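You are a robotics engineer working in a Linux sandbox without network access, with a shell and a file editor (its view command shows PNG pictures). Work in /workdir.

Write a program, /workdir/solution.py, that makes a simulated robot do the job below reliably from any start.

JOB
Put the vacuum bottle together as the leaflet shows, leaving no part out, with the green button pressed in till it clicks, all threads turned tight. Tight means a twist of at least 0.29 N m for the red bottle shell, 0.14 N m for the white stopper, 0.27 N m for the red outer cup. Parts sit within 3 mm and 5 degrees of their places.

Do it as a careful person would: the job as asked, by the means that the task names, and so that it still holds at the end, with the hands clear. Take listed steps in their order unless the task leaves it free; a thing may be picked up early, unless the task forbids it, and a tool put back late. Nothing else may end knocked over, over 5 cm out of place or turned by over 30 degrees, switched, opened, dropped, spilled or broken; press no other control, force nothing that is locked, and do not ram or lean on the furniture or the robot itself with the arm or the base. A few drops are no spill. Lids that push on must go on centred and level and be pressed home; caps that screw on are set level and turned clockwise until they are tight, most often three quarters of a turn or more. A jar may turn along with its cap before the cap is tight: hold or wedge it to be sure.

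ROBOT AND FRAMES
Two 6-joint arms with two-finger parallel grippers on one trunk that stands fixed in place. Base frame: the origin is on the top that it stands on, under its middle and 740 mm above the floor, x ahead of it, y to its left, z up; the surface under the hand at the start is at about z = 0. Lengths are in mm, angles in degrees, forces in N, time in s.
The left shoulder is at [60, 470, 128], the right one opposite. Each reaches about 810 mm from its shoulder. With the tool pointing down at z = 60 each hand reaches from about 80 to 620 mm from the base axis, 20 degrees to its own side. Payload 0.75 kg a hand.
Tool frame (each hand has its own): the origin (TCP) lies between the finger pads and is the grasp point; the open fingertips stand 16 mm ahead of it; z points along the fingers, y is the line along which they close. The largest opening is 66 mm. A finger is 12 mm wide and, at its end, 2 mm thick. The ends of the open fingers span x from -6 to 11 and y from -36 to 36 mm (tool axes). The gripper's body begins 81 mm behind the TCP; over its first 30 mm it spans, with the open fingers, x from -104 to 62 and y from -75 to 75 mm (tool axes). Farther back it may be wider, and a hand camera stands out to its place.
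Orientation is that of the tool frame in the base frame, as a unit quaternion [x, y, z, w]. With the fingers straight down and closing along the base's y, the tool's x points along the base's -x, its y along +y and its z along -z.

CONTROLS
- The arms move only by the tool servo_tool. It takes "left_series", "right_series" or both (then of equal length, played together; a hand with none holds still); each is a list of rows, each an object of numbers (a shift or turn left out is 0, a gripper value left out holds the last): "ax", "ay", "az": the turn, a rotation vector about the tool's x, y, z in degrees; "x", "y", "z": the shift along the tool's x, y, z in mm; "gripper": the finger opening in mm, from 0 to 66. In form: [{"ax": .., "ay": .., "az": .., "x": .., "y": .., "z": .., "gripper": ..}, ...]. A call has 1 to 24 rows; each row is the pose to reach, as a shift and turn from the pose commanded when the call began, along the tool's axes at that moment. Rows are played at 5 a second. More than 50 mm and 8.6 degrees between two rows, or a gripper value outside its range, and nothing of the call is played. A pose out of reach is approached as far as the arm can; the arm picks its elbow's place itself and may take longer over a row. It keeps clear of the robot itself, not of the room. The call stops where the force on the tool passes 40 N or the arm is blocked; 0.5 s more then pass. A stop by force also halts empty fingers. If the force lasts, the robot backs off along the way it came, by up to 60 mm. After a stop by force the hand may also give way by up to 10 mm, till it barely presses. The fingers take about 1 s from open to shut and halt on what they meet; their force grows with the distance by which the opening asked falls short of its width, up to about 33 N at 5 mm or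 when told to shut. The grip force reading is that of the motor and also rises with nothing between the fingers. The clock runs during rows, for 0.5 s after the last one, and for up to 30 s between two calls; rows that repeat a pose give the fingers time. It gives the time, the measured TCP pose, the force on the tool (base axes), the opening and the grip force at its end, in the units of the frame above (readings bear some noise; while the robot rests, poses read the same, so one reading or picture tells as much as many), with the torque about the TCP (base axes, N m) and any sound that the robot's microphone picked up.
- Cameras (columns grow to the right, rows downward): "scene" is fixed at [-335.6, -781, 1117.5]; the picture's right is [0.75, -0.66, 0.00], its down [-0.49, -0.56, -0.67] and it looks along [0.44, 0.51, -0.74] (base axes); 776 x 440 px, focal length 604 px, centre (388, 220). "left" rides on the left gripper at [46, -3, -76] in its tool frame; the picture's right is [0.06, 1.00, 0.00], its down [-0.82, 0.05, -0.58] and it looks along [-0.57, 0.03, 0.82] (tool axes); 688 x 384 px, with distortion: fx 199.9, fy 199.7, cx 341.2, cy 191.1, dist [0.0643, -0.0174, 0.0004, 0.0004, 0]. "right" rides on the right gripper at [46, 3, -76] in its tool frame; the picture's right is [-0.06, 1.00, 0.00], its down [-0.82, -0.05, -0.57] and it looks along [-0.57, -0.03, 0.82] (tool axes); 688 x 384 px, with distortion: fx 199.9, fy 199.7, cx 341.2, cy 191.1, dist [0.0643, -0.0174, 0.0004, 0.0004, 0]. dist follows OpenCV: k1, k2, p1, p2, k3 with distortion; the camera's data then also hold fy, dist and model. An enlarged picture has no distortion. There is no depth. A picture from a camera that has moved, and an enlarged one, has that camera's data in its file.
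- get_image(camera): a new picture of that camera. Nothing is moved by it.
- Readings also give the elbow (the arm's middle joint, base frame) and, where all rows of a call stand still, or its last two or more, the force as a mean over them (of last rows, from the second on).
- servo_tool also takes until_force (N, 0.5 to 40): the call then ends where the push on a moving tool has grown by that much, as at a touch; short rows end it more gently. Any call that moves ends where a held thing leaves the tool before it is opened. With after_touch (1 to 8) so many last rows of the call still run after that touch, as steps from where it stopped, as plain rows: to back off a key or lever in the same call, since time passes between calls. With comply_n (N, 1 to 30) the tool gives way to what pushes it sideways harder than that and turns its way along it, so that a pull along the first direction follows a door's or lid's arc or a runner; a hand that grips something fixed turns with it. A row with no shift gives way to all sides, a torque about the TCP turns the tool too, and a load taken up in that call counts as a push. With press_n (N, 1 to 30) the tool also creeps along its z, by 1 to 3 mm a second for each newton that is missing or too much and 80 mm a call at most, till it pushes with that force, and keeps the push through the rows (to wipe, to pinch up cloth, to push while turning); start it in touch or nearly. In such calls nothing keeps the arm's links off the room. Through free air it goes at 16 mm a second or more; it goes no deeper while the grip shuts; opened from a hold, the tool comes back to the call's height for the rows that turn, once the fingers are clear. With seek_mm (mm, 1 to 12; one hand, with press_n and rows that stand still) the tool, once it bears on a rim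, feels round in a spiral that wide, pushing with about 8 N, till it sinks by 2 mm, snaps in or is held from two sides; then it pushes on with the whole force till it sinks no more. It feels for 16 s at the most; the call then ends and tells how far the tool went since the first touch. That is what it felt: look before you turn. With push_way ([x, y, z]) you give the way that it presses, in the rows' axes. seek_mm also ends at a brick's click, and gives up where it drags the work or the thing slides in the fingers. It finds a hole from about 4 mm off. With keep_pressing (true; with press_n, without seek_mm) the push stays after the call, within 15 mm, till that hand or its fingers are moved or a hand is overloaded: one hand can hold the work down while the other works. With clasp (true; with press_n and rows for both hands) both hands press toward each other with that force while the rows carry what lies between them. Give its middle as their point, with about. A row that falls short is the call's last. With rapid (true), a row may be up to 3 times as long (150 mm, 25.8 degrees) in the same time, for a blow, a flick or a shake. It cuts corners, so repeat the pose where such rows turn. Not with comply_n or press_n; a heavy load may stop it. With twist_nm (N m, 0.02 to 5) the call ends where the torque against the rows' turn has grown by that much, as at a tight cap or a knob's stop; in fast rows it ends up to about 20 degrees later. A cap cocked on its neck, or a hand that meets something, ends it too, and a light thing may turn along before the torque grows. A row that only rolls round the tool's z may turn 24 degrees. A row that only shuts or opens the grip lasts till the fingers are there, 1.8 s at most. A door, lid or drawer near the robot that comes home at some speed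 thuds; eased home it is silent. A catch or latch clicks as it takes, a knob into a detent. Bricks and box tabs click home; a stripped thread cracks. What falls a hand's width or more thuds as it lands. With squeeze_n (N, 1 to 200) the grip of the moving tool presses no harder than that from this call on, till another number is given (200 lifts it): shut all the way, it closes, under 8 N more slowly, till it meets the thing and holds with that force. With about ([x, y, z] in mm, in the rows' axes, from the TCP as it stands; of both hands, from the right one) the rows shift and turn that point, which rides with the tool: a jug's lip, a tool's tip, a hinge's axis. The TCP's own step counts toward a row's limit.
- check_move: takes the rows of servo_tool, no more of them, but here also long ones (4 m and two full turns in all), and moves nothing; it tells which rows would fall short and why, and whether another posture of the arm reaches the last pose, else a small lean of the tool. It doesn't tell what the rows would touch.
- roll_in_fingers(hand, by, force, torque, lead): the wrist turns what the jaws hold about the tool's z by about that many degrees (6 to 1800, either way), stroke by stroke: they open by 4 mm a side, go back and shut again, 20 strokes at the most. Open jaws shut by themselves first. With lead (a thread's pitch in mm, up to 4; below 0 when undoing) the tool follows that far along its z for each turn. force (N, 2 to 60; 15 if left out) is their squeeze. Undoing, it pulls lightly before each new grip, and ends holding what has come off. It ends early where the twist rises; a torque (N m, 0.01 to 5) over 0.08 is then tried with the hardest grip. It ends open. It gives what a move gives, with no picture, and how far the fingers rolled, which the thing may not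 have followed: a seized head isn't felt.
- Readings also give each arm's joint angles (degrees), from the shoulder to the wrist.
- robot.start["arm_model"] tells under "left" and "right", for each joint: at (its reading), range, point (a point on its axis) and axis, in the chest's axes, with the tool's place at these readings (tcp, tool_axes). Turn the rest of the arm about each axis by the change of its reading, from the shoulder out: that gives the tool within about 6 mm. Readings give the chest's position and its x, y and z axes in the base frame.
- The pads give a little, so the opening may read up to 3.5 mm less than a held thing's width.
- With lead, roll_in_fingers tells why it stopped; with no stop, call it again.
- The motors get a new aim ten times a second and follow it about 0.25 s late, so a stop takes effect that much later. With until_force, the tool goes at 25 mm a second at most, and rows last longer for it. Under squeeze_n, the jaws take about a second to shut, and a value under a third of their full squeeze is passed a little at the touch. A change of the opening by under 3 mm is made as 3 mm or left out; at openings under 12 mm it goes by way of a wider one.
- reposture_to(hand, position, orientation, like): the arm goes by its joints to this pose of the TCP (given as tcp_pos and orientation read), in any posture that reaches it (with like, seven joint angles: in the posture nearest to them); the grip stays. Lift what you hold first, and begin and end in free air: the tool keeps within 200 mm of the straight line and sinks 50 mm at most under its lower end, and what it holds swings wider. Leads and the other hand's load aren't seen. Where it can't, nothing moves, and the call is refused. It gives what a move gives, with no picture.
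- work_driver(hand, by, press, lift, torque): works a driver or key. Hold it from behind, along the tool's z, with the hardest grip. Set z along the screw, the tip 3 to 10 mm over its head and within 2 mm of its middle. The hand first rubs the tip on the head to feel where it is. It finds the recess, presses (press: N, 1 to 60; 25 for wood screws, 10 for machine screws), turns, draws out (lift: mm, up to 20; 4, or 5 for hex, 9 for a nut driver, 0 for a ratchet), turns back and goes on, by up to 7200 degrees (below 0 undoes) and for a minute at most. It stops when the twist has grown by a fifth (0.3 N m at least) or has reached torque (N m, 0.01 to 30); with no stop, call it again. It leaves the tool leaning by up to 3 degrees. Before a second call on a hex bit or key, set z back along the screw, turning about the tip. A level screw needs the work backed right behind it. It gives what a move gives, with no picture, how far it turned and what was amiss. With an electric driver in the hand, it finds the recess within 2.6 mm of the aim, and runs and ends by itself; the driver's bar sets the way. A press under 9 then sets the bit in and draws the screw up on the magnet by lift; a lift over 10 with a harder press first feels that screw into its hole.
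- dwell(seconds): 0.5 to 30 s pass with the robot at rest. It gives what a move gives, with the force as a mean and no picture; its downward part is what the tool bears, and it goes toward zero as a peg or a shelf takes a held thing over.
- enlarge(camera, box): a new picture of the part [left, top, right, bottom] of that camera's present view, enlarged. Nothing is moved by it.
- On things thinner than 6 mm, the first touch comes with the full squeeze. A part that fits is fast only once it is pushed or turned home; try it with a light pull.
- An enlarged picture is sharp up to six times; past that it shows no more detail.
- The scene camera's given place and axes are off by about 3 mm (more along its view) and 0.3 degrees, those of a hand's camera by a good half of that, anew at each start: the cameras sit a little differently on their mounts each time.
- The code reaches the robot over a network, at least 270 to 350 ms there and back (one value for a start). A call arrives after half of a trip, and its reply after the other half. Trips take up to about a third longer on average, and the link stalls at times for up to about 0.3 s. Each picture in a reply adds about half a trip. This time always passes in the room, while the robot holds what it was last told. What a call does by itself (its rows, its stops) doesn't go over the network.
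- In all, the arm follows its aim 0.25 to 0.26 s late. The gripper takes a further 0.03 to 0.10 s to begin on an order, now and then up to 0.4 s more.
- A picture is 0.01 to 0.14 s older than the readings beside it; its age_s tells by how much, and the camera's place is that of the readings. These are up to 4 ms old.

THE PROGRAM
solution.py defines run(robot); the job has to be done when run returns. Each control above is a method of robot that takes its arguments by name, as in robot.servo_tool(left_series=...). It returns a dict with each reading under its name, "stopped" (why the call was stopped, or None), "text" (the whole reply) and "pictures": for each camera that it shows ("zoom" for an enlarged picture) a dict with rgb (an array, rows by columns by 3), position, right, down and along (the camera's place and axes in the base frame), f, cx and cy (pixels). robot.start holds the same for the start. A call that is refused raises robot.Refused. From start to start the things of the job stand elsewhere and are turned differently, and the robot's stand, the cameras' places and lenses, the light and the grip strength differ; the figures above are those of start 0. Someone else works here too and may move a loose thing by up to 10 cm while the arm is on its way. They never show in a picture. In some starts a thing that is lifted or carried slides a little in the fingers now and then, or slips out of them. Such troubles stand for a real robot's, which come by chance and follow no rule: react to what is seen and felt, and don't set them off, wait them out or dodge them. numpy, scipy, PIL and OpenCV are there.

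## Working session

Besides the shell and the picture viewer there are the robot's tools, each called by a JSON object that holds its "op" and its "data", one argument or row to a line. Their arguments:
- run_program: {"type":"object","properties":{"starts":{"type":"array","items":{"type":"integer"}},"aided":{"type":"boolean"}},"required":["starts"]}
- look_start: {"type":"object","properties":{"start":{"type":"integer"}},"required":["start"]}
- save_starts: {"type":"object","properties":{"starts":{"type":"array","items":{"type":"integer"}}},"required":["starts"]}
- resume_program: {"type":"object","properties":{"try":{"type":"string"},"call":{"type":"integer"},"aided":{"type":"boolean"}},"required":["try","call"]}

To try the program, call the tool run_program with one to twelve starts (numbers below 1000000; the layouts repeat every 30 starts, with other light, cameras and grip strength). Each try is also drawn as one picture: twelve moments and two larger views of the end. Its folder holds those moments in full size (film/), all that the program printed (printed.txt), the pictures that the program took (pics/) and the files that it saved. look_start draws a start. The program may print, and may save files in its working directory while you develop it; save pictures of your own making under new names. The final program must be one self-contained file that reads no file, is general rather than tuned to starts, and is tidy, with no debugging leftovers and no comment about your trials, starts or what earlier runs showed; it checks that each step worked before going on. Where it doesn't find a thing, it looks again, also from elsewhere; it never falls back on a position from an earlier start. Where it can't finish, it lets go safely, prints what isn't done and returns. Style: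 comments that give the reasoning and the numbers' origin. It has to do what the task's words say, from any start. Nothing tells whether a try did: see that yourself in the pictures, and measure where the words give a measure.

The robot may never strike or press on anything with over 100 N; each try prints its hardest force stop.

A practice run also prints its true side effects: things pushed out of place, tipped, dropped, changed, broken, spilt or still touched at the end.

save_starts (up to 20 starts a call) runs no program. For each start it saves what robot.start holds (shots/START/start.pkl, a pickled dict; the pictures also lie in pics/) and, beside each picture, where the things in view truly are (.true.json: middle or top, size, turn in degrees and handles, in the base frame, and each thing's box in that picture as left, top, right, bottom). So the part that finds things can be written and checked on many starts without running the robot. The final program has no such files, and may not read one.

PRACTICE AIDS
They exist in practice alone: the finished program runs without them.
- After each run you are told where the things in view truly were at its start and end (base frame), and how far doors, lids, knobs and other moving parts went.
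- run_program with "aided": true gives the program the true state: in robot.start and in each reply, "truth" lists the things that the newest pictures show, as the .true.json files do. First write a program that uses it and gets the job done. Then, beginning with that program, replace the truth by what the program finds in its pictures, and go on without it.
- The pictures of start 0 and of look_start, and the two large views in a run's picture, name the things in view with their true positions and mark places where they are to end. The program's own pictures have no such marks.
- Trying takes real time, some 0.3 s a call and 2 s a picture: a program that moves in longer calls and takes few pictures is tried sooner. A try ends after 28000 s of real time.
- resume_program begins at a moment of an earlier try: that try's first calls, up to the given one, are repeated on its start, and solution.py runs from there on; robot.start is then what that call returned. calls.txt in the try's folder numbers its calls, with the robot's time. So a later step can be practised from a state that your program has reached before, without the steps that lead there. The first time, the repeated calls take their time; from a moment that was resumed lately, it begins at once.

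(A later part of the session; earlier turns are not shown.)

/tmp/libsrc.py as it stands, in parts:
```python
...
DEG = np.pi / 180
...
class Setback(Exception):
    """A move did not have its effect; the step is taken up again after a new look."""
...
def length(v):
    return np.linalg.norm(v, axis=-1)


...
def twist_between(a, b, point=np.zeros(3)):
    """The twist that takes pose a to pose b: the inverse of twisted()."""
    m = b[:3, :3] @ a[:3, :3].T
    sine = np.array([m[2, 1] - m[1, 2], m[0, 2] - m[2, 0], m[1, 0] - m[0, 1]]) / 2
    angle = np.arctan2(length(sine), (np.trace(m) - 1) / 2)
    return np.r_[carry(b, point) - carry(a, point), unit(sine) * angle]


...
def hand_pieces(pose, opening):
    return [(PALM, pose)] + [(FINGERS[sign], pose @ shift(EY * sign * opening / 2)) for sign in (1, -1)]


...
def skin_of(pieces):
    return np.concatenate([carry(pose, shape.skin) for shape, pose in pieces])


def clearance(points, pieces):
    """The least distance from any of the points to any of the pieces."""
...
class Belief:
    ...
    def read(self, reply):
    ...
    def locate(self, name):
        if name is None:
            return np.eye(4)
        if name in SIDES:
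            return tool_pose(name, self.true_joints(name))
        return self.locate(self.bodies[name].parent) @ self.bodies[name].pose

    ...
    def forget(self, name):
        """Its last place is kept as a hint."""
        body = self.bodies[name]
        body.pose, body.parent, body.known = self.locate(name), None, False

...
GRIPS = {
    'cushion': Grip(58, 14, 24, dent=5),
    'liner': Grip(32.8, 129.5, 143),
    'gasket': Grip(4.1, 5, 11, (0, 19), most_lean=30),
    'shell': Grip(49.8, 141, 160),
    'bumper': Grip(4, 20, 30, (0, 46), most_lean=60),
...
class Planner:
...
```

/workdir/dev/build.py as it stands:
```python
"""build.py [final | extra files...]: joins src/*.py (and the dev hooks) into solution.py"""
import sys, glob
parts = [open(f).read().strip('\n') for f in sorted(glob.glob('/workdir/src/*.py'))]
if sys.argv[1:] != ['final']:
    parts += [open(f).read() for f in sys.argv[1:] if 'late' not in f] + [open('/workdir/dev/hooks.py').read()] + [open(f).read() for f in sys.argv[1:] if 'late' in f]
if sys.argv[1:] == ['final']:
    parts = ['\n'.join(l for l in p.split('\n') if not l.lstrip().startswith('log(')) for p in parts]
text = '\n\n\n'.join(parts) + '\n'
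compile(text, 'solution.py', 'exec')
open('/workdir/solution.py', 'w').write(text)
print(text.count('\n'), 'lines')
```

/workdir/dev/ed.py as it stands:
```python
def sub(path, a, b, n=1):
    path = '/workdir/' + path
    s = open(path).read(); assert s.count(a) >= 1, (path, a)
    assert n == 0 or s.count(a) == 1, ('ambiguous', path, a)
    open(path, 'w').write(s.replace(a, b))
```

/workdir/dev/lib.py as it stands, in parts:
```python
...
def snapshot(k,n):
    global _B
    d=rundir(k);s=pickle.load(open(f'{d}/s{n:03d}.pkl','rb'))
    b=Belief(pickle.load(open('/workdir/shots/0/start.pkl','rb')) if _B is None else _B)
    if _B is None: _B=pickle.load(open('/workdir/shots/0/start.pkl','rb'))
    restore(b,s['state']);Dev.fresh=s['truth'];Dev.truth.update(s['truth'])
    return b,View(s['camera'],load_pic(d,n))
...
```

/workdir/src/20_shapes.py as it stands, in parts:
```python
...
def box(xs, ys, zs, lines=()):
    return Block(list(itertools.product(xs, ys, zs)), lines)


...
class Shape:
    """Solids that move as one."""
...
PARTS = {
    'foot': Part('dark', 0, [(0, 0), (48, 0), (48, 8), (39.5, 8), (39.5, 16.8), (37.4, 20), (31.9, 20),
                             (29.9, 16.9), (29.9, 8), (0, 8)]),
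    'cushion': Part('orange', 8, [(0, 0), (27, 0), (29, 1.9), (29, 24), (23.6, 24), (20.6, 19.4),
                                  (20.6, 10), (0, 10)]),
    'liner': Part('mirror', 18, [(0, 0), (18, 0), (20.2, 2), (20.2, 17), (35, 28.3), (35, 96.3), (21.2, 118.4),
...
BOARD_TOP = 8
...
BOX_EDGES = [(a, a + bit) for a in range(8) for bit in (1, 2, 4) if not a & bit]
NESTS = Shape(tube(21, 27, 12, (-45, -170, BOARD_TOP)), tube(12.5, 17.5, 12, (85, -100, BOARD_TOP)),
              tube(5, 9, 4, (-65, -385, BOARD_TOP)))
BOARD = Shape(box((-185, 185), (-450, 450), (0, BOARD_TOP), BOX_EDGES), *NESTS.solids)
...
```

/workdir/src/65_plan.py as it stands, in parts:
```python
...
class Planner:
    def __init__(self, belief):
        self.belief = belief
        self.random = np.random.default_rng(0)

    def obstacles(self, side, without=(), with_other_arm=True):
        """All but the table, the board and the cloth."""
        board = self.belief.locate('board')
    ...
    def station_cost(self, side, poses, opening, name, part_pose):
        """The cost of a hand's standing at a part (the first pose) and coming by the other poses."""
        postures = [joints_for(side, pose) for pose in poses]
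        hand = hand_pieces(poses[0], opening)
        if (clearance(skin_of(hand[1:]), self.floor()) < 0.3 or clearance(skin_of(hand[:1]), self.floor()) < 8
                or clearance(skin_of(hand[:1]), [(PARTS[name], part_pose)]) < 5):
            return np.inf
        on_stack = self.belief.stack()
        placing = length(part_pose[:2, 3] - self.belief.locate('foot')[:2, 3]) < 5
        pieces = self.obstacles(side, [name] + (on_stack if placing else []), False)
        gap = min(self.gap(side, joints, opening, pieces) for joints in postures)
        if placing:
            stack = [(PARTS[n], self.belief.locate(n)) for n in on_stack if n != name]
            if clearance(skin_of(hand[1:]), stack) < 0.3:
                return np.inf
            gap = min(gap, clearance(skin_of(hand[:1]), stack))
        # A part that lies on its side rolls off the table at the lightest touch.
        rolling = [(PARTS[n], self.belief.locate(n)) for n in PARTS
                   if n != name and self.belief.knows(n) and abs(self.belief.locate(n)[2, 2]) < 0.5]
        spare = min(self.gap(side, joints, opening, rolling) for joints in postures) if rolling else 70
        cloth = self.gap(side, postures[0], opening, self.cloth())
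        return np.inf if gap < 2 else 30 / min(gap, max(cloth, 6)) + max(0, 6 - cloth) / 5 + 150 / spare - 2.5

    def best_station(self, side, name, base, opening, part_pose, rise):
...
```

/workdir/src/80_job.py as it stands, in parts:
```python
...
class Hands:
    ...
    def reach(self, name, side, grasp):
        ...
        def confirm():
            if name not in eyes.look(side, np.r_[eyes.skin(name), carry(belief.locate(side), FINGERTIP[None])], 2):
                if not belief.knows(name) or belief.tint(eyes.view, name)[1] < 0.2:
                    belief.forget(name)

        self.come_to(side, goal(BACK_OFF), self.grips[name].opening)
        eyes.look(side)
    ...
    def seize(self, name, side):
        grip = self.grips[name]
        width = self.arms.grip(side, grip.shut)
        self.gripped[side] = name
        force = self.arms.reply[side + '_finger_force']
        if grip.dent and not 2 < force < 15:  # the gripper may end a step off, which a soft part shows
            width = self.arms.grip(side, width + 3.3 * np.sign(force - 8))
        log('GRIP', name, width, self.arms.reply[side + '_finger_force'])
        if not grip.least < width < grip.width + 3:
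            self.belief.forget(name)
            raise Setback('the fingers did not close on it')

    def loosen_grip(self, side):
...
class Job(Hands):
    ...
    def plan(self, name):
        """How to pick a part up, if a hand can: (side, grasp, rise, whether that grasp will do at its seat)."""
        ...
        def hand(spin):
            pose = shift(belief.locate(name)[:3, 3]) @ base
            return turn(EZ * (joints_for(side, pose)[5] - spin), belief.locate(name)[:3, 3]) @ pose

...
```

View /tmp/m.png

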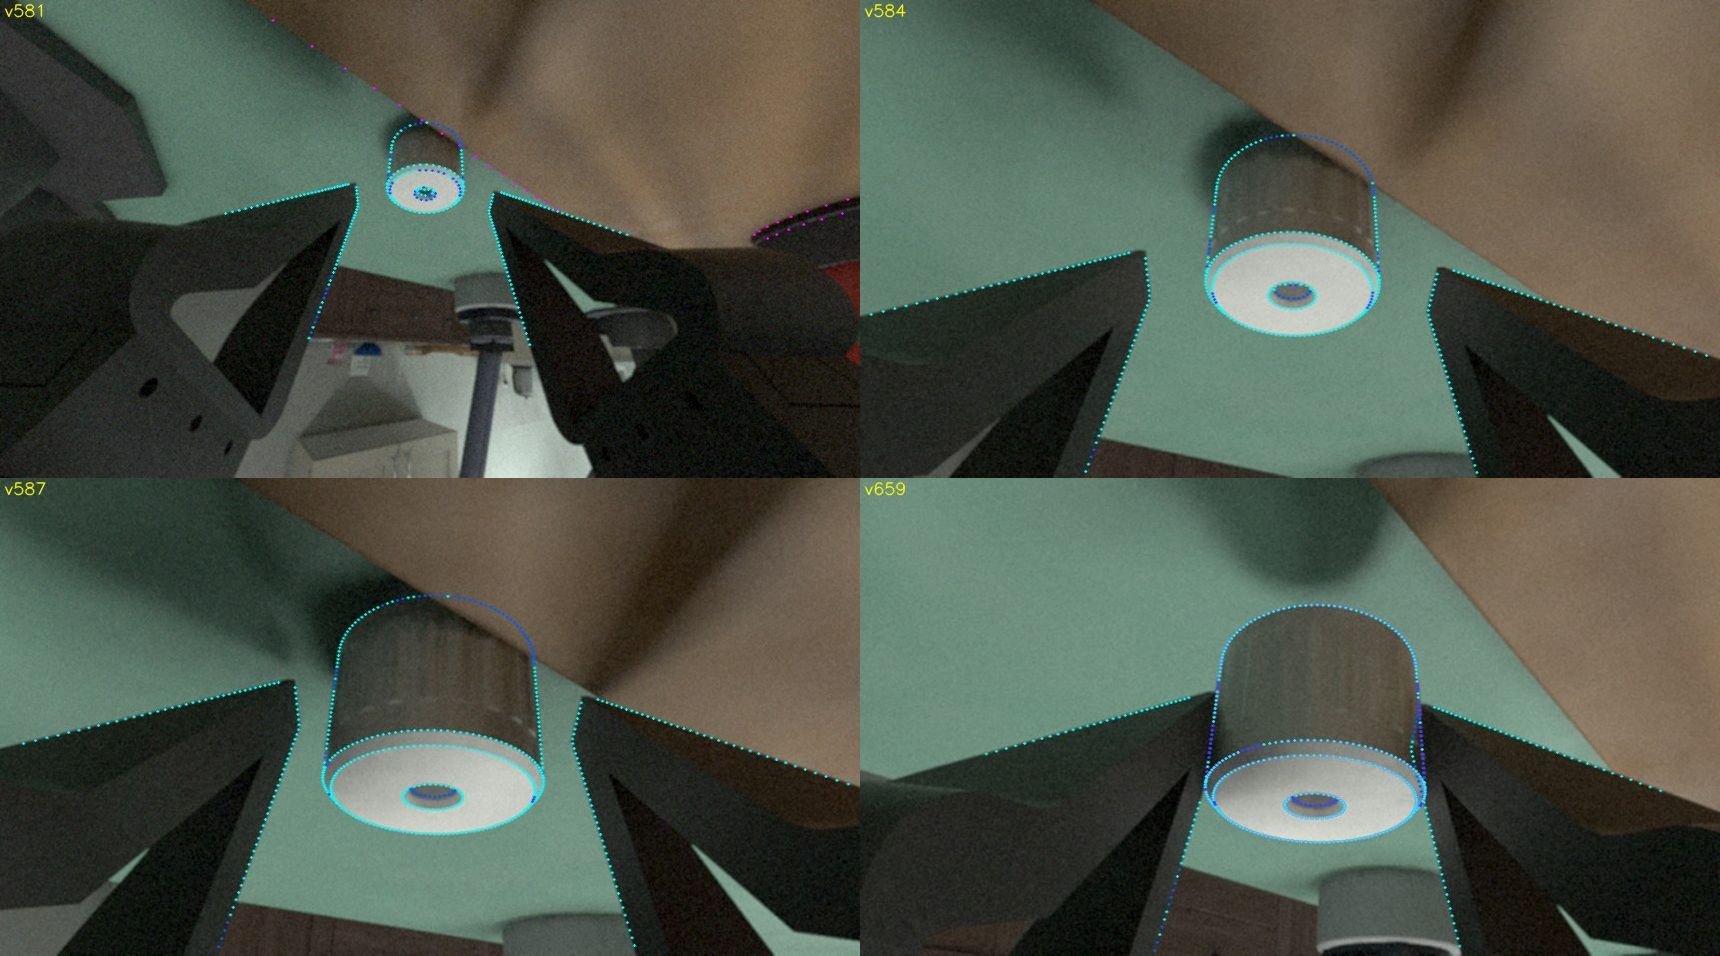

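```bash
cd /workdir && cat src/10_frames.py src/20_shapes.py
```

```text
"""Puts the vacuum bottle together in the order of its leaflet.

The arms are soft and their readings are a few degrees off, so nothing is done by readings alone.
The outlines of known shapes are fitted to the pictures, and one Kalman filter turns these fits
into the places of the parts, the cameras and the hands. Lengths are in mm, angles in radians.
"""
import contextlib
import functools
import itertools

import cv2
import numpy as np
from scipy.spatial import ConvexHull

DEG = np.pi / 180
EX, EY, EZ = np.eye(3)


class Setback(Exception):
    """A move did not have its effect; the step is taken up again after a new look."""


# ---------------------------------------------------------------------------------------------
# Frames: a pose is a 4 x 4 matrix, a twist is (shift, rotation vector).

def length(v):
    return np.linalg.norm(v, axis=-1)


def unit(v):
    return v / np.maximum(length(v), 1e-12)[..., None]


def cross_matrix(v):
    return np.array([[0, -v[2], v[1]], [v[2], 0, -v[0]], [-v[1], v[0], 0]])


def angle_between(a, b):
    return np.arccos(np.clip(unit(a) @ unit(b), -1, 1))


def round_about(count, first=0):
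    """Level unit vectors, evenly spread."""
    angles = first + np.arange(count) * 2 * np.pi / count
    return np.c_[np.cos(angles), np.sin(angles), 0 * angles]


def shift(offset):
    pose = np.eye(4)
    pose[:3, 3] = offset
    return pose


def turn(vector, about=None):
    pose = np.eye(4)
    pose[:3, :3] = cv2.Rodrigues(np.array(vector, float))[0]
    if about is not None:
        pose[:3, 3] = about - pose[:3, :3] @ about
    return pose


def swing(a, b, about=None):
    """The shortest turn that takes direction a to direction b."""
    axis = np.cross(a, b)
    return turn((unit(axis) if length(axis) > 1e-9 else EY) * angle_between(a, b), about)


def inverse(pose):
    result = np.eye(4)
    result[:3, :3] = pose[:3, :3].T
    result[:3, 3] = -pose[:3, 3] @ pose[:3, :3]
    return result


def carry(pose, points):
    return points @ pose[:3, :3].T + pose[:3, 3]


def twisted(pose, twist, point):
    """The pose after a twist about one of its own points; the twist is in the outer axes."""
    return shift(twist[:3]) @ turn(twist[3:], carry(pose, point)) @ pose


def twist_between(a, b, point=np.zeros(3)):
    """The twist that takes pose a to pose b: the inverse of twisted()."""
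    m = b[:3, :3] @ a[:3, :3].T
    sine = np.array([m[2, 1] - m[1, 2], m[0, 2] - m[2, 0], m[1, 0] - m[0, 1]]) / 2
    angle = np.arctan2(length(sine), (np.trace(m) - 1) / 2)
    return np.r_[carry(b, point) - carry(a, point), unit(sine) * angle]


def transfer(rotation, point):
    """Matrix that gives a twist about another point and in other axes."""
    matrix = np.kron(np.eye(2), rotation.T)
    matrix[:3, 3:] = -rotation.T @ cross_matrix(point)
    return matrix


def spread(shifts, turns):
    """Covariance of a pose from standard deviations in mm and degrees."""
    return np.diag(np.r_[np.broadcast_to(shifts, 3), np.broadcast_to(turns, 3) * DEG] ** 2)
# ---------------------------------------------------------------------------------------------
# Shapes. Each solid tells where rays meet it, how far points are from it and where its edges lie.

class Turned:
    """A solid of revolution about z, from its counter-clockwise (radius, height) outline."""

    MARGIN = 70  # distances are tabulated this far around the solid

    def __init__(self, outline, offset=(0, 0, 0)):
        self.outline = np.array(outline, float)
        self.offset = np.array(offset, float)
        self.sides = np.roll(self.outline, -1, 0) - self.outline
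        self.normals = unit(self.sides[:, ::-1] * [1, -1])
        self.real = 2 * self.outline[:, 0] + self.sides[:, 0] > 0  # the axis is no surface
        self.table = None

    def pierce(self, eye, rays):
        """How far each ray goes until it meets the solid: every side is a piece of a cone."""
        eye = eye - self.offset
        start, side = self.outline[self.real], self.sides[self.real]
        rise = np.where(abs(side[:, 1]) < 1e-3, 1e-3, side[:, 1])
        slope = side[:, 0] / rise
        radius, growth = start[:, 0] + slope * (eye[2] - start[:, 1]), slope * rays[:, 2:]
        a = 1 - rays[:, 2:] ** 2 - growth ** 2
        b = (rays[:, :2] @ eye[:2])[:, None] - radius * growth
        square = b * b - a * (eye[:2] @ eye[:2] - radius ** 2)
        way = (np.multiply.outer([1, -1], np.sqrt(np.maximum(square, 0))) - b) / (a + 1e-12)
        share = (eye[2] + way * rays[:, 2:] - start[:, 1]) / rise
        return np.where((square > 0) & (share >= 0) & (share <= 1) & (way > 0), way, np.inf).min((0, 2))

    def distance(self, points):
        if self.table is None:
            r, z = (self.outline.max(0) + [self.MARGIN, 2 * self.MARGIN]).astype(int)
            grid = np.stack(np.meshgrid(np.arange(2 * r), np.arange(2 * z), indexing='ij'), -1) / 2
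            gap = grid[:, :, None] - [0, self.MARGIN] - self.outline[self.real]
            sides = self.sides[self.real]
            share = np.clip((gap * sides).sum(-1) / (sides ** 2).sum(-1), 0, 1)
            self.table = length(gap - share[..., None] * sides).min(-1)
            inside = np.zeros(self.table.shape, np.uint8)
            cv2.fillPoly(inside, [np.int32(np.round(2 * (self.outline[:, ::-1] + [self.MARGIN, 0])))], 1)
            self.table[inside > 0] *= -1
        points = points - self.offset
        cells = np.int32(2 * np.c_[length(points[:, :2]), points[:, 2] + self.MARGIN] + 0.5)
        return self.table[tuple(np.clip(cells, 0, np.array(self.table.shape) - 1).T)]

    def ring(self, radius, height, step):
        outward = round_about(max(12, int(2 * np.pi * radius / step)), height)
        return self.offset + radius * outward + height * EZ, outward[:, [1, 0, 2]] * [-1, 1, 0]

    def edges(self, eye, step):
        """Points and directions on the creases, and on the lines where the sight grazes a side."""
        eye = eye - self.offset
        found = []
        for i, (corner, side, normal) in enumerate(zip(self.outline, self.sides, self.normals)):
            if corner[0] > 0 and normal @ self.normals[i - 1] < np.cos(20 * DEG):
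                found.append(self.ring(*corner, step))
            count = int(length(side) / step + 0.5)
            cosine = (normal @ corner - normal[1] * eye[2]) / (normal[0] * length(eye[:2]) + 1e-9)
            if count and normal[0] > 0.05 and abs(cosine) < 1:
                for angle in np.arctan2(eye[1], eye[0]) + np.arccos(cosine) * np.array([1, -1]):
                    plane = np.array([[np.cos(angle), np.sin(angle), 0], EZ])
                    line = corner + np.outer((np.arange(count) + 0.5) / count, side)
                    found.append((self.offset + line @ plane, np.tile(unit(side) @ plane, (count, 1))))
        return found

    def skin(self, step):
        rings = [self.ring(*(corner + share * side), step)[0]
                 for corner, side in zip(self.outline[self.real], self.sides[self.real])
                 for share in np.linspace(0, 1, int(length(side) / step) + 1, endpoint=False)]
        return np.concatenate(rings)


class Block:
    """The convex hull of some corners; lines are the pairs of corners that show as edges."""

    def __init__(self, corners, lines=()):
        self.corners = np.array(corners, float)
        self.hull = ConvexHull(self.corners)
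        self.planes = np.unique(self.hull.equations.round(5), axis=0)
        self.lines = lines

    def pierce(self, eye, rays):
        height, closing = self.planes @ np.r_[eye, 1], rays @ self.planes[:, :3].T + 1e-12
        way = -height / closing
        enter = np.where(closing < 0, way, -np.inf).max(1)
        leave = np.where(closing > 0, way, np.inf).min(1)
        return np.where((enter < leave) & (enter > 0), enter, np.inf)

    def distance(self, points):
        return (points @ self.planes[:, :3].T + self.planes[:, 3]).max(1)

    def line(self, pair, step):
        a, b = self.corners[list(pair)]
        count = int(length(b - a) / step) + 1
        return a + np.outer((np.arange(count) + 0.5) / count, b - a), np.tile(unit(b - a), (count, 1))

    def edges(self, eye, step):
        return [self.line(pair, step) for pair in self.lines]

    def skin(self, step):
        pairs = {tuple(sorted(pair)) for face in self.hull.simplices for pair in itertools.combinations(face, 2)}
        return np.concatenate([self.corners] + [self.line(pair, step)[0] for pair in sorted(pairs)])


def box(xs, ys, zs, lines=()):
    return Block(list(itertools.product(xs, ys, zs)), lines)


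def rod(radius, height, offset=(0, 0, 0)):
    return Turned([(0, 0), (radius, 0), (radius, height), (0, height)], offset)


def tube(inner, outer, height, offset=(0, 0, 0)):
    return Turned([(inner, 0), (outer, 0), (outer, height), (inner, height)], offset)


class Shape:
    """Solids that move as one."""

    def __init__(self, *solids, step=12):
        self.solids = solids
        self.skin = np.concatenate([solid.skin(step) for solid in solids])
        self.middle = (self.skin.min(0) + self.skin.max(0)) / 2
        self.reach = length(self.skin - self.middle).max() + 1

    def pierce(self, eye, rays):
        way = np.full(len(rays), np.inf)
        near = length(np.cross(rays, self.middle - eye)) < self.reach
        if near.any():
            way[near] = np.min([solid.pierce(eye, rays[near]) for solid in self.solids], 0)
        return way

    def distance(self, points):
        gap = length(points - self.middle) - self.reach
        near = gap < Turned.MARGIN
        if near.any():
            gap[near] = np.min([solid.distance(points[near]) for solid in self.solids], 0)
        return gap

    def normals(self, points):
        return unit(np.array([self.distance(points + 0.8 * a) - self.distance(points - 0.8 * a) for a in np.eye(3)]).T)

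    def edges(self, eye, step):
        found = [edge for solid in self.solids for edge in solid.edges(eye, step)]
        return np.concatenate([edge[0] for edge in found]), np.concatenate([edge[1] for edge in found])


class Part(Shape):
    """A part of the bottle. Its frame lies in the middle of its underside, z along its axis."""

    def __init__(self, colour, seat, outline, *more):
        super().__init__(Turned(outline), *more, step=8)
        self.colour = colour
        self.seat = seat  # height of its underside over that of the foot, once in place
        self.radius, self.height = np.max(outline, 0)
        self.centre = EZ * self.height / 2


# The outlines were measured in enlarged pictures of the parts; the order is the leaflet's.
PARTS = {
    'foot': Part('dark', 0, [(0, 0), (48, 0), (48, 8), (39.5, 8), (39.5, 16.8), (37.4, 20), (31.9, 20),
                             (29.9, 16.9), (29.9, 8), (0, 8)]),
    'cushion': Part('orange', 8, [(0, 0), (27, 0), (29, 1.9), (29, 24), (23.6, 24), (20.6, 19.4),
                                  (20.6, 10), (0, 10)]),
    'liner': Part('mirror', 18, [(0, 0), (18, 0), (20.2, 2), (20.2, 17), (35, 28.3), (35, 96.3), (21.2, 118.4),
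                                 (21.2, 123.4), (16.4, 123.4), (16.4, 143.5), (15.2, 145), (14.3, 145),
                                 (13.2, 143), (13.2, 100), (0, 100)]),
    'gasket': Part('white', 141.4, [(18, 0), (21, 0), (21, 11), (18, 11), (16.9, 9.4), (16.9, 1.4)]),
    'shell': Part('red', 8, [(41.1, 0), (43, 0), (43, 114.6), (28.4, 136), (24.9, 136), (24.9, 160), (16.6, 160),
                             (16.6, 171.2), (16, 172), (13.2, 172), (13.2, 157), (22, 157), (22, 138),
                             (39.7, 114), (39.7, 2)]),
    'bumper': Part('dark', 8, [(44.9, 0), (48, 0), (48, 30), (44.9, 30), (44, 27.7), (44, 0.9)]),
    'ring': Part('yellow', 143, [(26.5, 0), (31, 0), (31, 8), (26.5, 8)], tube(11, 17, 6, (44, 0, 1))),
    'strainer': Part('metal', 146, [(0, 0), (11, 0), (11.8, 0.7), (11.8, 34), (16, 34), (16, 43), (9.6, 43),
                                    (9.6, 3), (0, 3)]),
    'stopper': Part('white', 169, [(17.9, 0), (20, 0), (20, 27.3), (18.4, 29), (5.5, 29), (4.3, 26.8),
                                   (4.3, 23), (0, 23), (0, 20), (16.9, 20), (16.9, 1.8)]),
    'button': Part('green', 193, [(0, 0), (2.9, 0), (3.9, 0.8), (3.9, 5), (9, 5), (9, 12.7), (7.5, 14.5),
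                                  (0, 14.5)]),
    'inner cup': Part('cream', 168, [(21.5, 0), (24, 0), (24, 41.8), (22, 44), (0, 44), (0, 41), (21.5, 41)]),
    'outer cup': Part('red', 151, [(26.5, 0), (29.5, 0), (29.5, 62.7), (27.6, 65), (0, 65), (0, 62), (26.5, 62)]),
}
REVERSIBLE = ('gasket', 'bumper')  # the same either way up
TALL = ('liner', 'shell')


def apart(name, a, b):
    """The distance and the angle between two poses of a part."""
    return length(carry(a, PARTS[name].centre) - carry(b, PARTS[name].centre)), angle_between(a[:3, 2], b[:3, 2])


def least_move(name, start, end):
    """The move that takes a part from one pose to another; a round part's turn about its own axis means nothing."""
    if name == 'ring':
        return end @ inverse(start)
    return shift(end[:3, 3] - start[:3, 3]) @ swing(start[:3, 2], end[:3, 2], start[:3, 3])


def assembly(names):
    """Some parts in their seats as one shape in the foot's frame; its colour is that of the largest."""
    if len(names) == 1:
        return PARTS['foot']
    largest = PARTS['shell' if 'shell' in names else 'liner' if 'liner' in names else 'foot']
    return Part(largest.colour, 0, PARTS['foot'].solids[0].outline,
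                *(Turned(PARTS[name].solids[0].outline, EZ * PARTS[name].seat) for name in names if name != 'foot'))


# The work board, with its frame on the table under its middle, and the wooden nests on it.
BOARD_TOP = 8
BOARD_HALF = np.array([185, 450])
BOX_EDGES = [(a, a + bit) for a in range(8) for bit in (1, 2, 4) if not a & bit]
NESTS = Shape(tube(21, 27, 12, (-45, -170, BOARD_TOP)), tube(12.5, 17.5, 12, (85, -100, BOARD_TOP)),
              tube(5, 9, 4, (-65, -385, BOARD_TOP)))
BOARD = Shape(box((-185, 185), (-450, 450), (0, BOARD_TOP), BOX_EDGES), *NESTS.solids)

# What stands round the board, in its frame: the leaflet on its stand (which is given 80 mm of play
# to either side), the cloth and the wall.
LEAFLET = Shape(Block([(x, y, z) for y in (-290, 290) for x, z in ((194, 0), (285, 268), (300, 268), (395, 0))]))
CLOTH = Shape(Block(list(itertools.product((-175, 45), (-640, -475), (0, 8)))
                    + list(itertools.product((-160, 25), (-630, -530), (60,)))))
WALL = Shape(box((-900, 900), (680, 900), (0, 1200)), step=500)
# The mast rises from the base's origin, leans back to a knee and carries a head.
MAST = Shape(rod(50, 80), box((-185, -135), (-25, 25), (570, 740)), box((-150, -65), (-65, 65), (635, 745)),
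             Block([(x + lean, y, z) for x in (-25, 25) for y in (-25, 25) for lean, z in ((10, 50), (-162, 572))]),
             step=100)
```

```bash
cd /workdir && cat > /tmp/e.py <<'EOF'
exec(open('/workdir/dev/ed.py').read())
sub('src/20_shapes.py', """BOARD = Shape(box((-185, 185), (-450, 450), (0, BOARD_TOP), BOX_EDGES), *NESTS.solids)
""", """BOARD = Shape(box((-185, 185), (-450, 450), (0, BOARD_TOP), BOX_EDGES), *NESTS.solids)
BRINK = Shape(box((-190, 190), (-455, 455), (0, BOARD_TOP)), step=900)  # a finger this near may catch on the edge
""")
sub('src/65_plan.py', """        self.random = np.random.default_rng(0)

    def obstacles""", """        self.random = np.random.default_rng(0)
        self.misses = []  # where a hand has stood without getting hold of a part: other grasps come first

    def obstacles""")
sub('src/65_plan.py', """        # A part that lies on its side rolls off""", """        if gap < 2:
            return np.inf
        # A part that lies on its side rolls off""")
sub('src/65_plan.py', """        return np.inf if gap < 2 else 30 / min(gap, max(cloth, 6)) + max(0, 6 - cloth) / 5 + 150 / spare - 2.5
""", """        risks = [clearance(skin_of(hand[1:]), [(BRINK, self.belief.locate('board'))]) < 0]
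        for twist in (twist_between(miss, poses[0]) for miss in self.misses):
            risks.append(length(twist[:3]) < 15 and length(twist[3:]) < 25 * DEG)
        return 30 / min(gap, max(cloth, 6)) + max(0, 6 - cloth) / 5 + 150 / spare - 2.5 + 2 * sum(risks)
""")
sub('src/80_job.py', """            belief.forget(name)
            raise Setback('the fingers did not get round it')
""", """            raise self.missed(name, side, 'the fingers did not get round it')

    def missed(self, name, side, how):
        self.belief.forget(name)
        self.planner.misses.append(self.belief.locate(side))
        return Setback(how)
""")
sub('src/80_job.py', """            self.belief.forget(name)
            raise Setback('the fingers did not close on it')
""", """            raise self.missed(name, side, 'the fingers did not close on it')
""")
EOF
python3 /tmp/e.py; cat dev/hooks.py | sed -n 1,140p
```

```text
# ======================= development hooks =======================
import pickle, time, json, base64, zlib
np.set_printoptions(precision=2, suppress=True, linewidth=220)
TRUE_NAMES = dict(zip(PARTS, ['bottle foot','orange cushion','bottle liner','white gasket','red bottle shell','grey bumper ring','yellow carrying ring','tea strainer','white stopper','green pouring button','cream inner cup','red outer cup']))
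class Dev:
    f = None; calls = 0; data = []; truth = {}; fresh = {}; t = 0; marks = []; snap = True
def log(*a):
    if Dev.f is None: Dev.f = open('log.txt', 'w', buffering=1)
    print(f'[{Dev.calls} {Dev.t:.0f}s]', *[f'{x:.2f}' if isinstance(x, float) else np.array(x) if isinstance(x, tuple) and x and isinstance(x[0], float) else x for x in a], file=Dev.f)
def _wrap(cls, name):
    def deco(fn):
        old = getattr(cls, name)
        setattr(cls, name, lambda self, *a, **k: fn(old, self, *a, **k))
    return deco
@_wrap(Arms, 'call')
def _(old, self, control, **k):
    try: r = old(self, control, **k)
    except Exception as e:
        Dev.calls += 1; log('REFUSED', control, e); raise
    Dev.calls += 1; Dev.t = r.get('time', Dev.t)
    if 'truth' in r and r.get('pictures'):
        Dev.fresh = {t['name']: t for t in r['truth']}; Dev.truth.update(Dev.fresh)
    Dev.data.append(dict(n=Dev.calls, control=control, args=k, aim=dict(self.aim), q=dict(self.belief.joints), err=self.belief.offsets.copy(),
                         r={a: b for a, b in r.items() if a != 'pictures'}))
    extra = [l for l in r['text'].split('\n') if not l.startswith(('left', 'right', 'chest', 'time')) and l.strip()]
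    if control != 'enlarge':
        side = k.get('hand') or ('left' if 'left_series' in k else 'right')
        log('  .', control[:5], side[0], len(k.get(side + '_series', [])), 'tcp', self.belief.locate(side)[:3, 3].round(1), 'lag', (self.aim[side] - self.belief.joints[side]) / DEG,
            'F', r[side + '_force'], 'M', r[side + '_wrist_torque'], 'w', r[side + '_width'], r[side + '_finger_force'], r['stopped'] or '', ' | '.join(extra)[:400])
    return r
def true_error(belief, name):
    t = Dev.fresh.get(TRUE_NAMES.get(name))
    if not t or not belief.knows(name): return ''
    T = belief.locate(name); c = carry(T, PARTS[name].middle if name == 'ring' else PARTS[name].centre)
    return f"err{(c - t['centre']).round(1)} tilt {angle_between(T[:3, 2], EZ) / DEG:.1f}/{t['tilt']}"
@_wrap(Belief, 'match')
def _(old, self, view, name, *a, **k):
    m = old(self, view, name, *a, **k); m.name = name; m.taken = False
    if m.quality:
        m.jump = twist_between(self.relative(name, view.camera), m.pose, self.pivot(name)); Dev.marks.append(m)
    return m
@_wrap(Belief, 'accept')
def _(old, self, view, name, m):
    m.taken = True; old(self, view, name, m)
def draw(view, marks, path):
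    im = np.ascontiguousarray(cv2.resize((255 * (view.rgb / 255.) ** .75).astype(np.uint8), None, fx=1.25, fy=1.25, interpolation=cv2.INTER_CUBIC)[..., ::-1])
    for m in marks:
        for u, s in zip(view.project(m.edges.points), m.support):
            cv2.circle(im, tuple((((u + .5) * 1.25 - .5) * 16).astype(int)), 13, ((255, 255, 0) if s > .4 else (255, 90, 0)) if m.taken else (255, 0, 255), -1, cv2.LINE_AA, 4)
    cv2.putText(im, path.split('.')[0], (4, 16), 0, .55, (0, 255, 255), 1, cv2.LINE_AA)
    cv2.imwrite(path, im, [cv2.IMWRITE_JPEG_QUALITY, 88])
def state_of(b):
    return dict(offsets=b.offsets.copy(), covariance=b.covariance.copy(), joints=dict(b.joints), opening=dict(b.opening), bodies={n: (o.parent, o.pose, o.known) for n, o in b.bodies.items()})
def restore(b, s):
    b.offsets, b.covariance, b.joints, b.opening = s['offsets'].copy(), s['covariance'].copy(), dict(s['joints']), dict(s['opening'])
    for n, (p, T, *k) in s['bodies'].items(): b.bodies[n].parent, b.bodies[n].pose, b.bodies[n].known = p, T, (k or [True])[0]
@_wrap(Eyes, 'update')
def _(old, self, view, *a, **k):
    Dev.marks = []
    if Dev.snap: pickle.dump(dict(state=state_of(self.belief), camera=view.camera, truth=Dev.fresh), open(f's{Dev.calls:03d}.pkl', 'wb'))
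    out = old(self, view, *a, **k)
    log('LOOK', view.camera, f'f{view.focal:.0f}')
    for m in Dev.marks:
        log('     ', '+' if m.taken else '-', f'{m.name:10s} q{m.quality:.2f} vis{m.share:.2f} n{len(m.edges)} sur{m.surprise:.1f} jump', m.jump[:3].round(1), (m.jump[3:] / DEG).round(1), true_error(self.belief, m.name))
    for side in SIDES:
        if view.camera.startswith(side): log('      joints', self.belief.offsets[self.belief.errors[side]] / DEG)
    draw(view, Dev.marks, f'v{Dev.calls:03d}.jpg')
    return out
def true_pose(name):
    t = Dev.truth[TRUE_NAMES[name]]; P = PARTS[name]
    T = turn(EZ * t['yaw'] * DEG) @ turn(EY * (t['tilt'] * DEG if t['tilt'] in (90, 180) else 0))
    return shift(np.array(t['centre'])) @ T @ shift(-(P.middle if name == 'ring' else P.centre))
def checkpoint(job, tag):
    a = job.arms
    pickle.dump(dict(state=state_of(job.belief), mounts=job.belief.mounts, aim=a.aim, bias=a.bias, adrift=a.adrift, calls=Dev.calls, truth=Dev.truth,
                     lenses={c: (v.focal, v.centre, v.size) for c, v in job.eyes.lenses.items()}, gains={c: v.gain for c, v in job.eyes.lenses.items()},
                     job={k: v for k, v in vars(job).items() if k not in ('belief', 'arms', 'eyes', 'planner', 'grips')}), open(f'ck_{tag}.pkl', 'wb'))
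    return ''
def resumed(robot):
    c = pickle.loads(zlib.decompress(base64.b64decode(RESUME)))
    robot.start['pictures'] = {k: dict(rgb=np.zeros((s[1], s[0], 3), np.uint8), f=f, cx=m[0] + .5, cy=m[1] + .5, position=[0, 0, 0], right=EX, down=EY, along=EZ) for k, (f, m, s) in c['lenses'].items()}
    for side in SIDES:
        q = c['state']['joints'][side]
        robot.start.setdefault(side + '_joint angles', list(np.insert(q / DEG * READING_SIGN[side], 2, 0))); robot.start.setdefault(side + '_tcp_pos', tool_pose(side, q)[:3, 3]); robot.start.setdefault(side + '_width', 0)
    job = Job(robot); a = job.arms
    restore(job.belief, c['state']); job.belief.mounts = c['mounts']; a.aim, a.bias, a.adrift = c['aim'], c['bias'], c['adrift']
    for k, g in c['gains'].items(): job.eyes.lenses[k].gain = g
    vars(job).update(c['job']); Dev.calls = c['calls']; Dev.truth = c['truth']
    return job
def experiment(job):
    job.assemble(); job.leave(); print('left', list(PARTS)[len(job.done):])
_run = run
def run(robot):
    if 'truth' in robot.start: Dev.truth = {t['name']: t for t in robot.start['truth']}
    t0 = time.process_time()
    try: experiment(resumed(robot)) if 'RESUME' in globals() else _run(robot)
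    except Exception:
        import traceback; log(traceback.format_exc()); print(traceback.format_exc()[-200:])
    finally:
        log('END cpu', time.process_time() - t0); pickle.dump(Dev.data, open('data.pkl', 'wb'))
```

```bash
cd /workdir && cat > /tmp/t.py <<'EOF'
exec(open('/workdir/dev/lib.py').read())
b,v=snapshot('47_2029',577)
job=Job.__new__(Job); job.belief=b; job.planner=Planner(b); job.grips=dict(GRIPS); job.done=list(PARTS)[:8]
for i in range(4):
    side,grasp,rise,direct=job.plan('stopper')
    h=b.locate('stopper')@grasp
    print(side,h[:3,3],'closing',h[:3,1],'z',h[:3,2],'brink',clearance(skin_of(hand_pieces(h,56)[1:]),[(BRINK,b.locate('board'))]),'board',clearance(skin_of(hand_pieces(h,56)[1:]),[(BOARD,b.locate('board'))]))
    job.planner.misses.append(h)
EOF
python3 /tmp/t.py
```

```text
[0 0s] PLAN stopper 1.74 left
left [156.85 238.73  23.9 ] closing [-0.06  1.    0.01] z [ 0.5   0.03 -0.86] brink 8.455618118040832 board 13.455618118040832
[0 0s] PLAN stopper 1.77 left
left [163.34 239.98  23.95] closing [ 0.32 -0.95 -0.  ] z [-0.47 -0.15 -0.87] brink 1.2877469094695595 board 5.461956397214095
[0 0s] PLAN stopper 1.77 left
left [167.06 235.52  20.4 ] closing [0.45 0.89 0.01] z [-0.44  0.23 -0.87] brink 1.125202279750308 board 2.860354119385164
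[0 0s] PLAN stopper 1.83 left
left [167.85 239.41  20.43] closing [-0.06  1.    0.01] z [-0.49 -0.03 -0.87] brink 5.168519228880397 board 8.540686763266194
```

```bash
cd /workdir; python3 dev/build.py; df -h /workdir | tail -1; du -sh runs
```

```text
2642 lines
/dev/vda        252G   11G   71G  14% /
8.6G	runs
```

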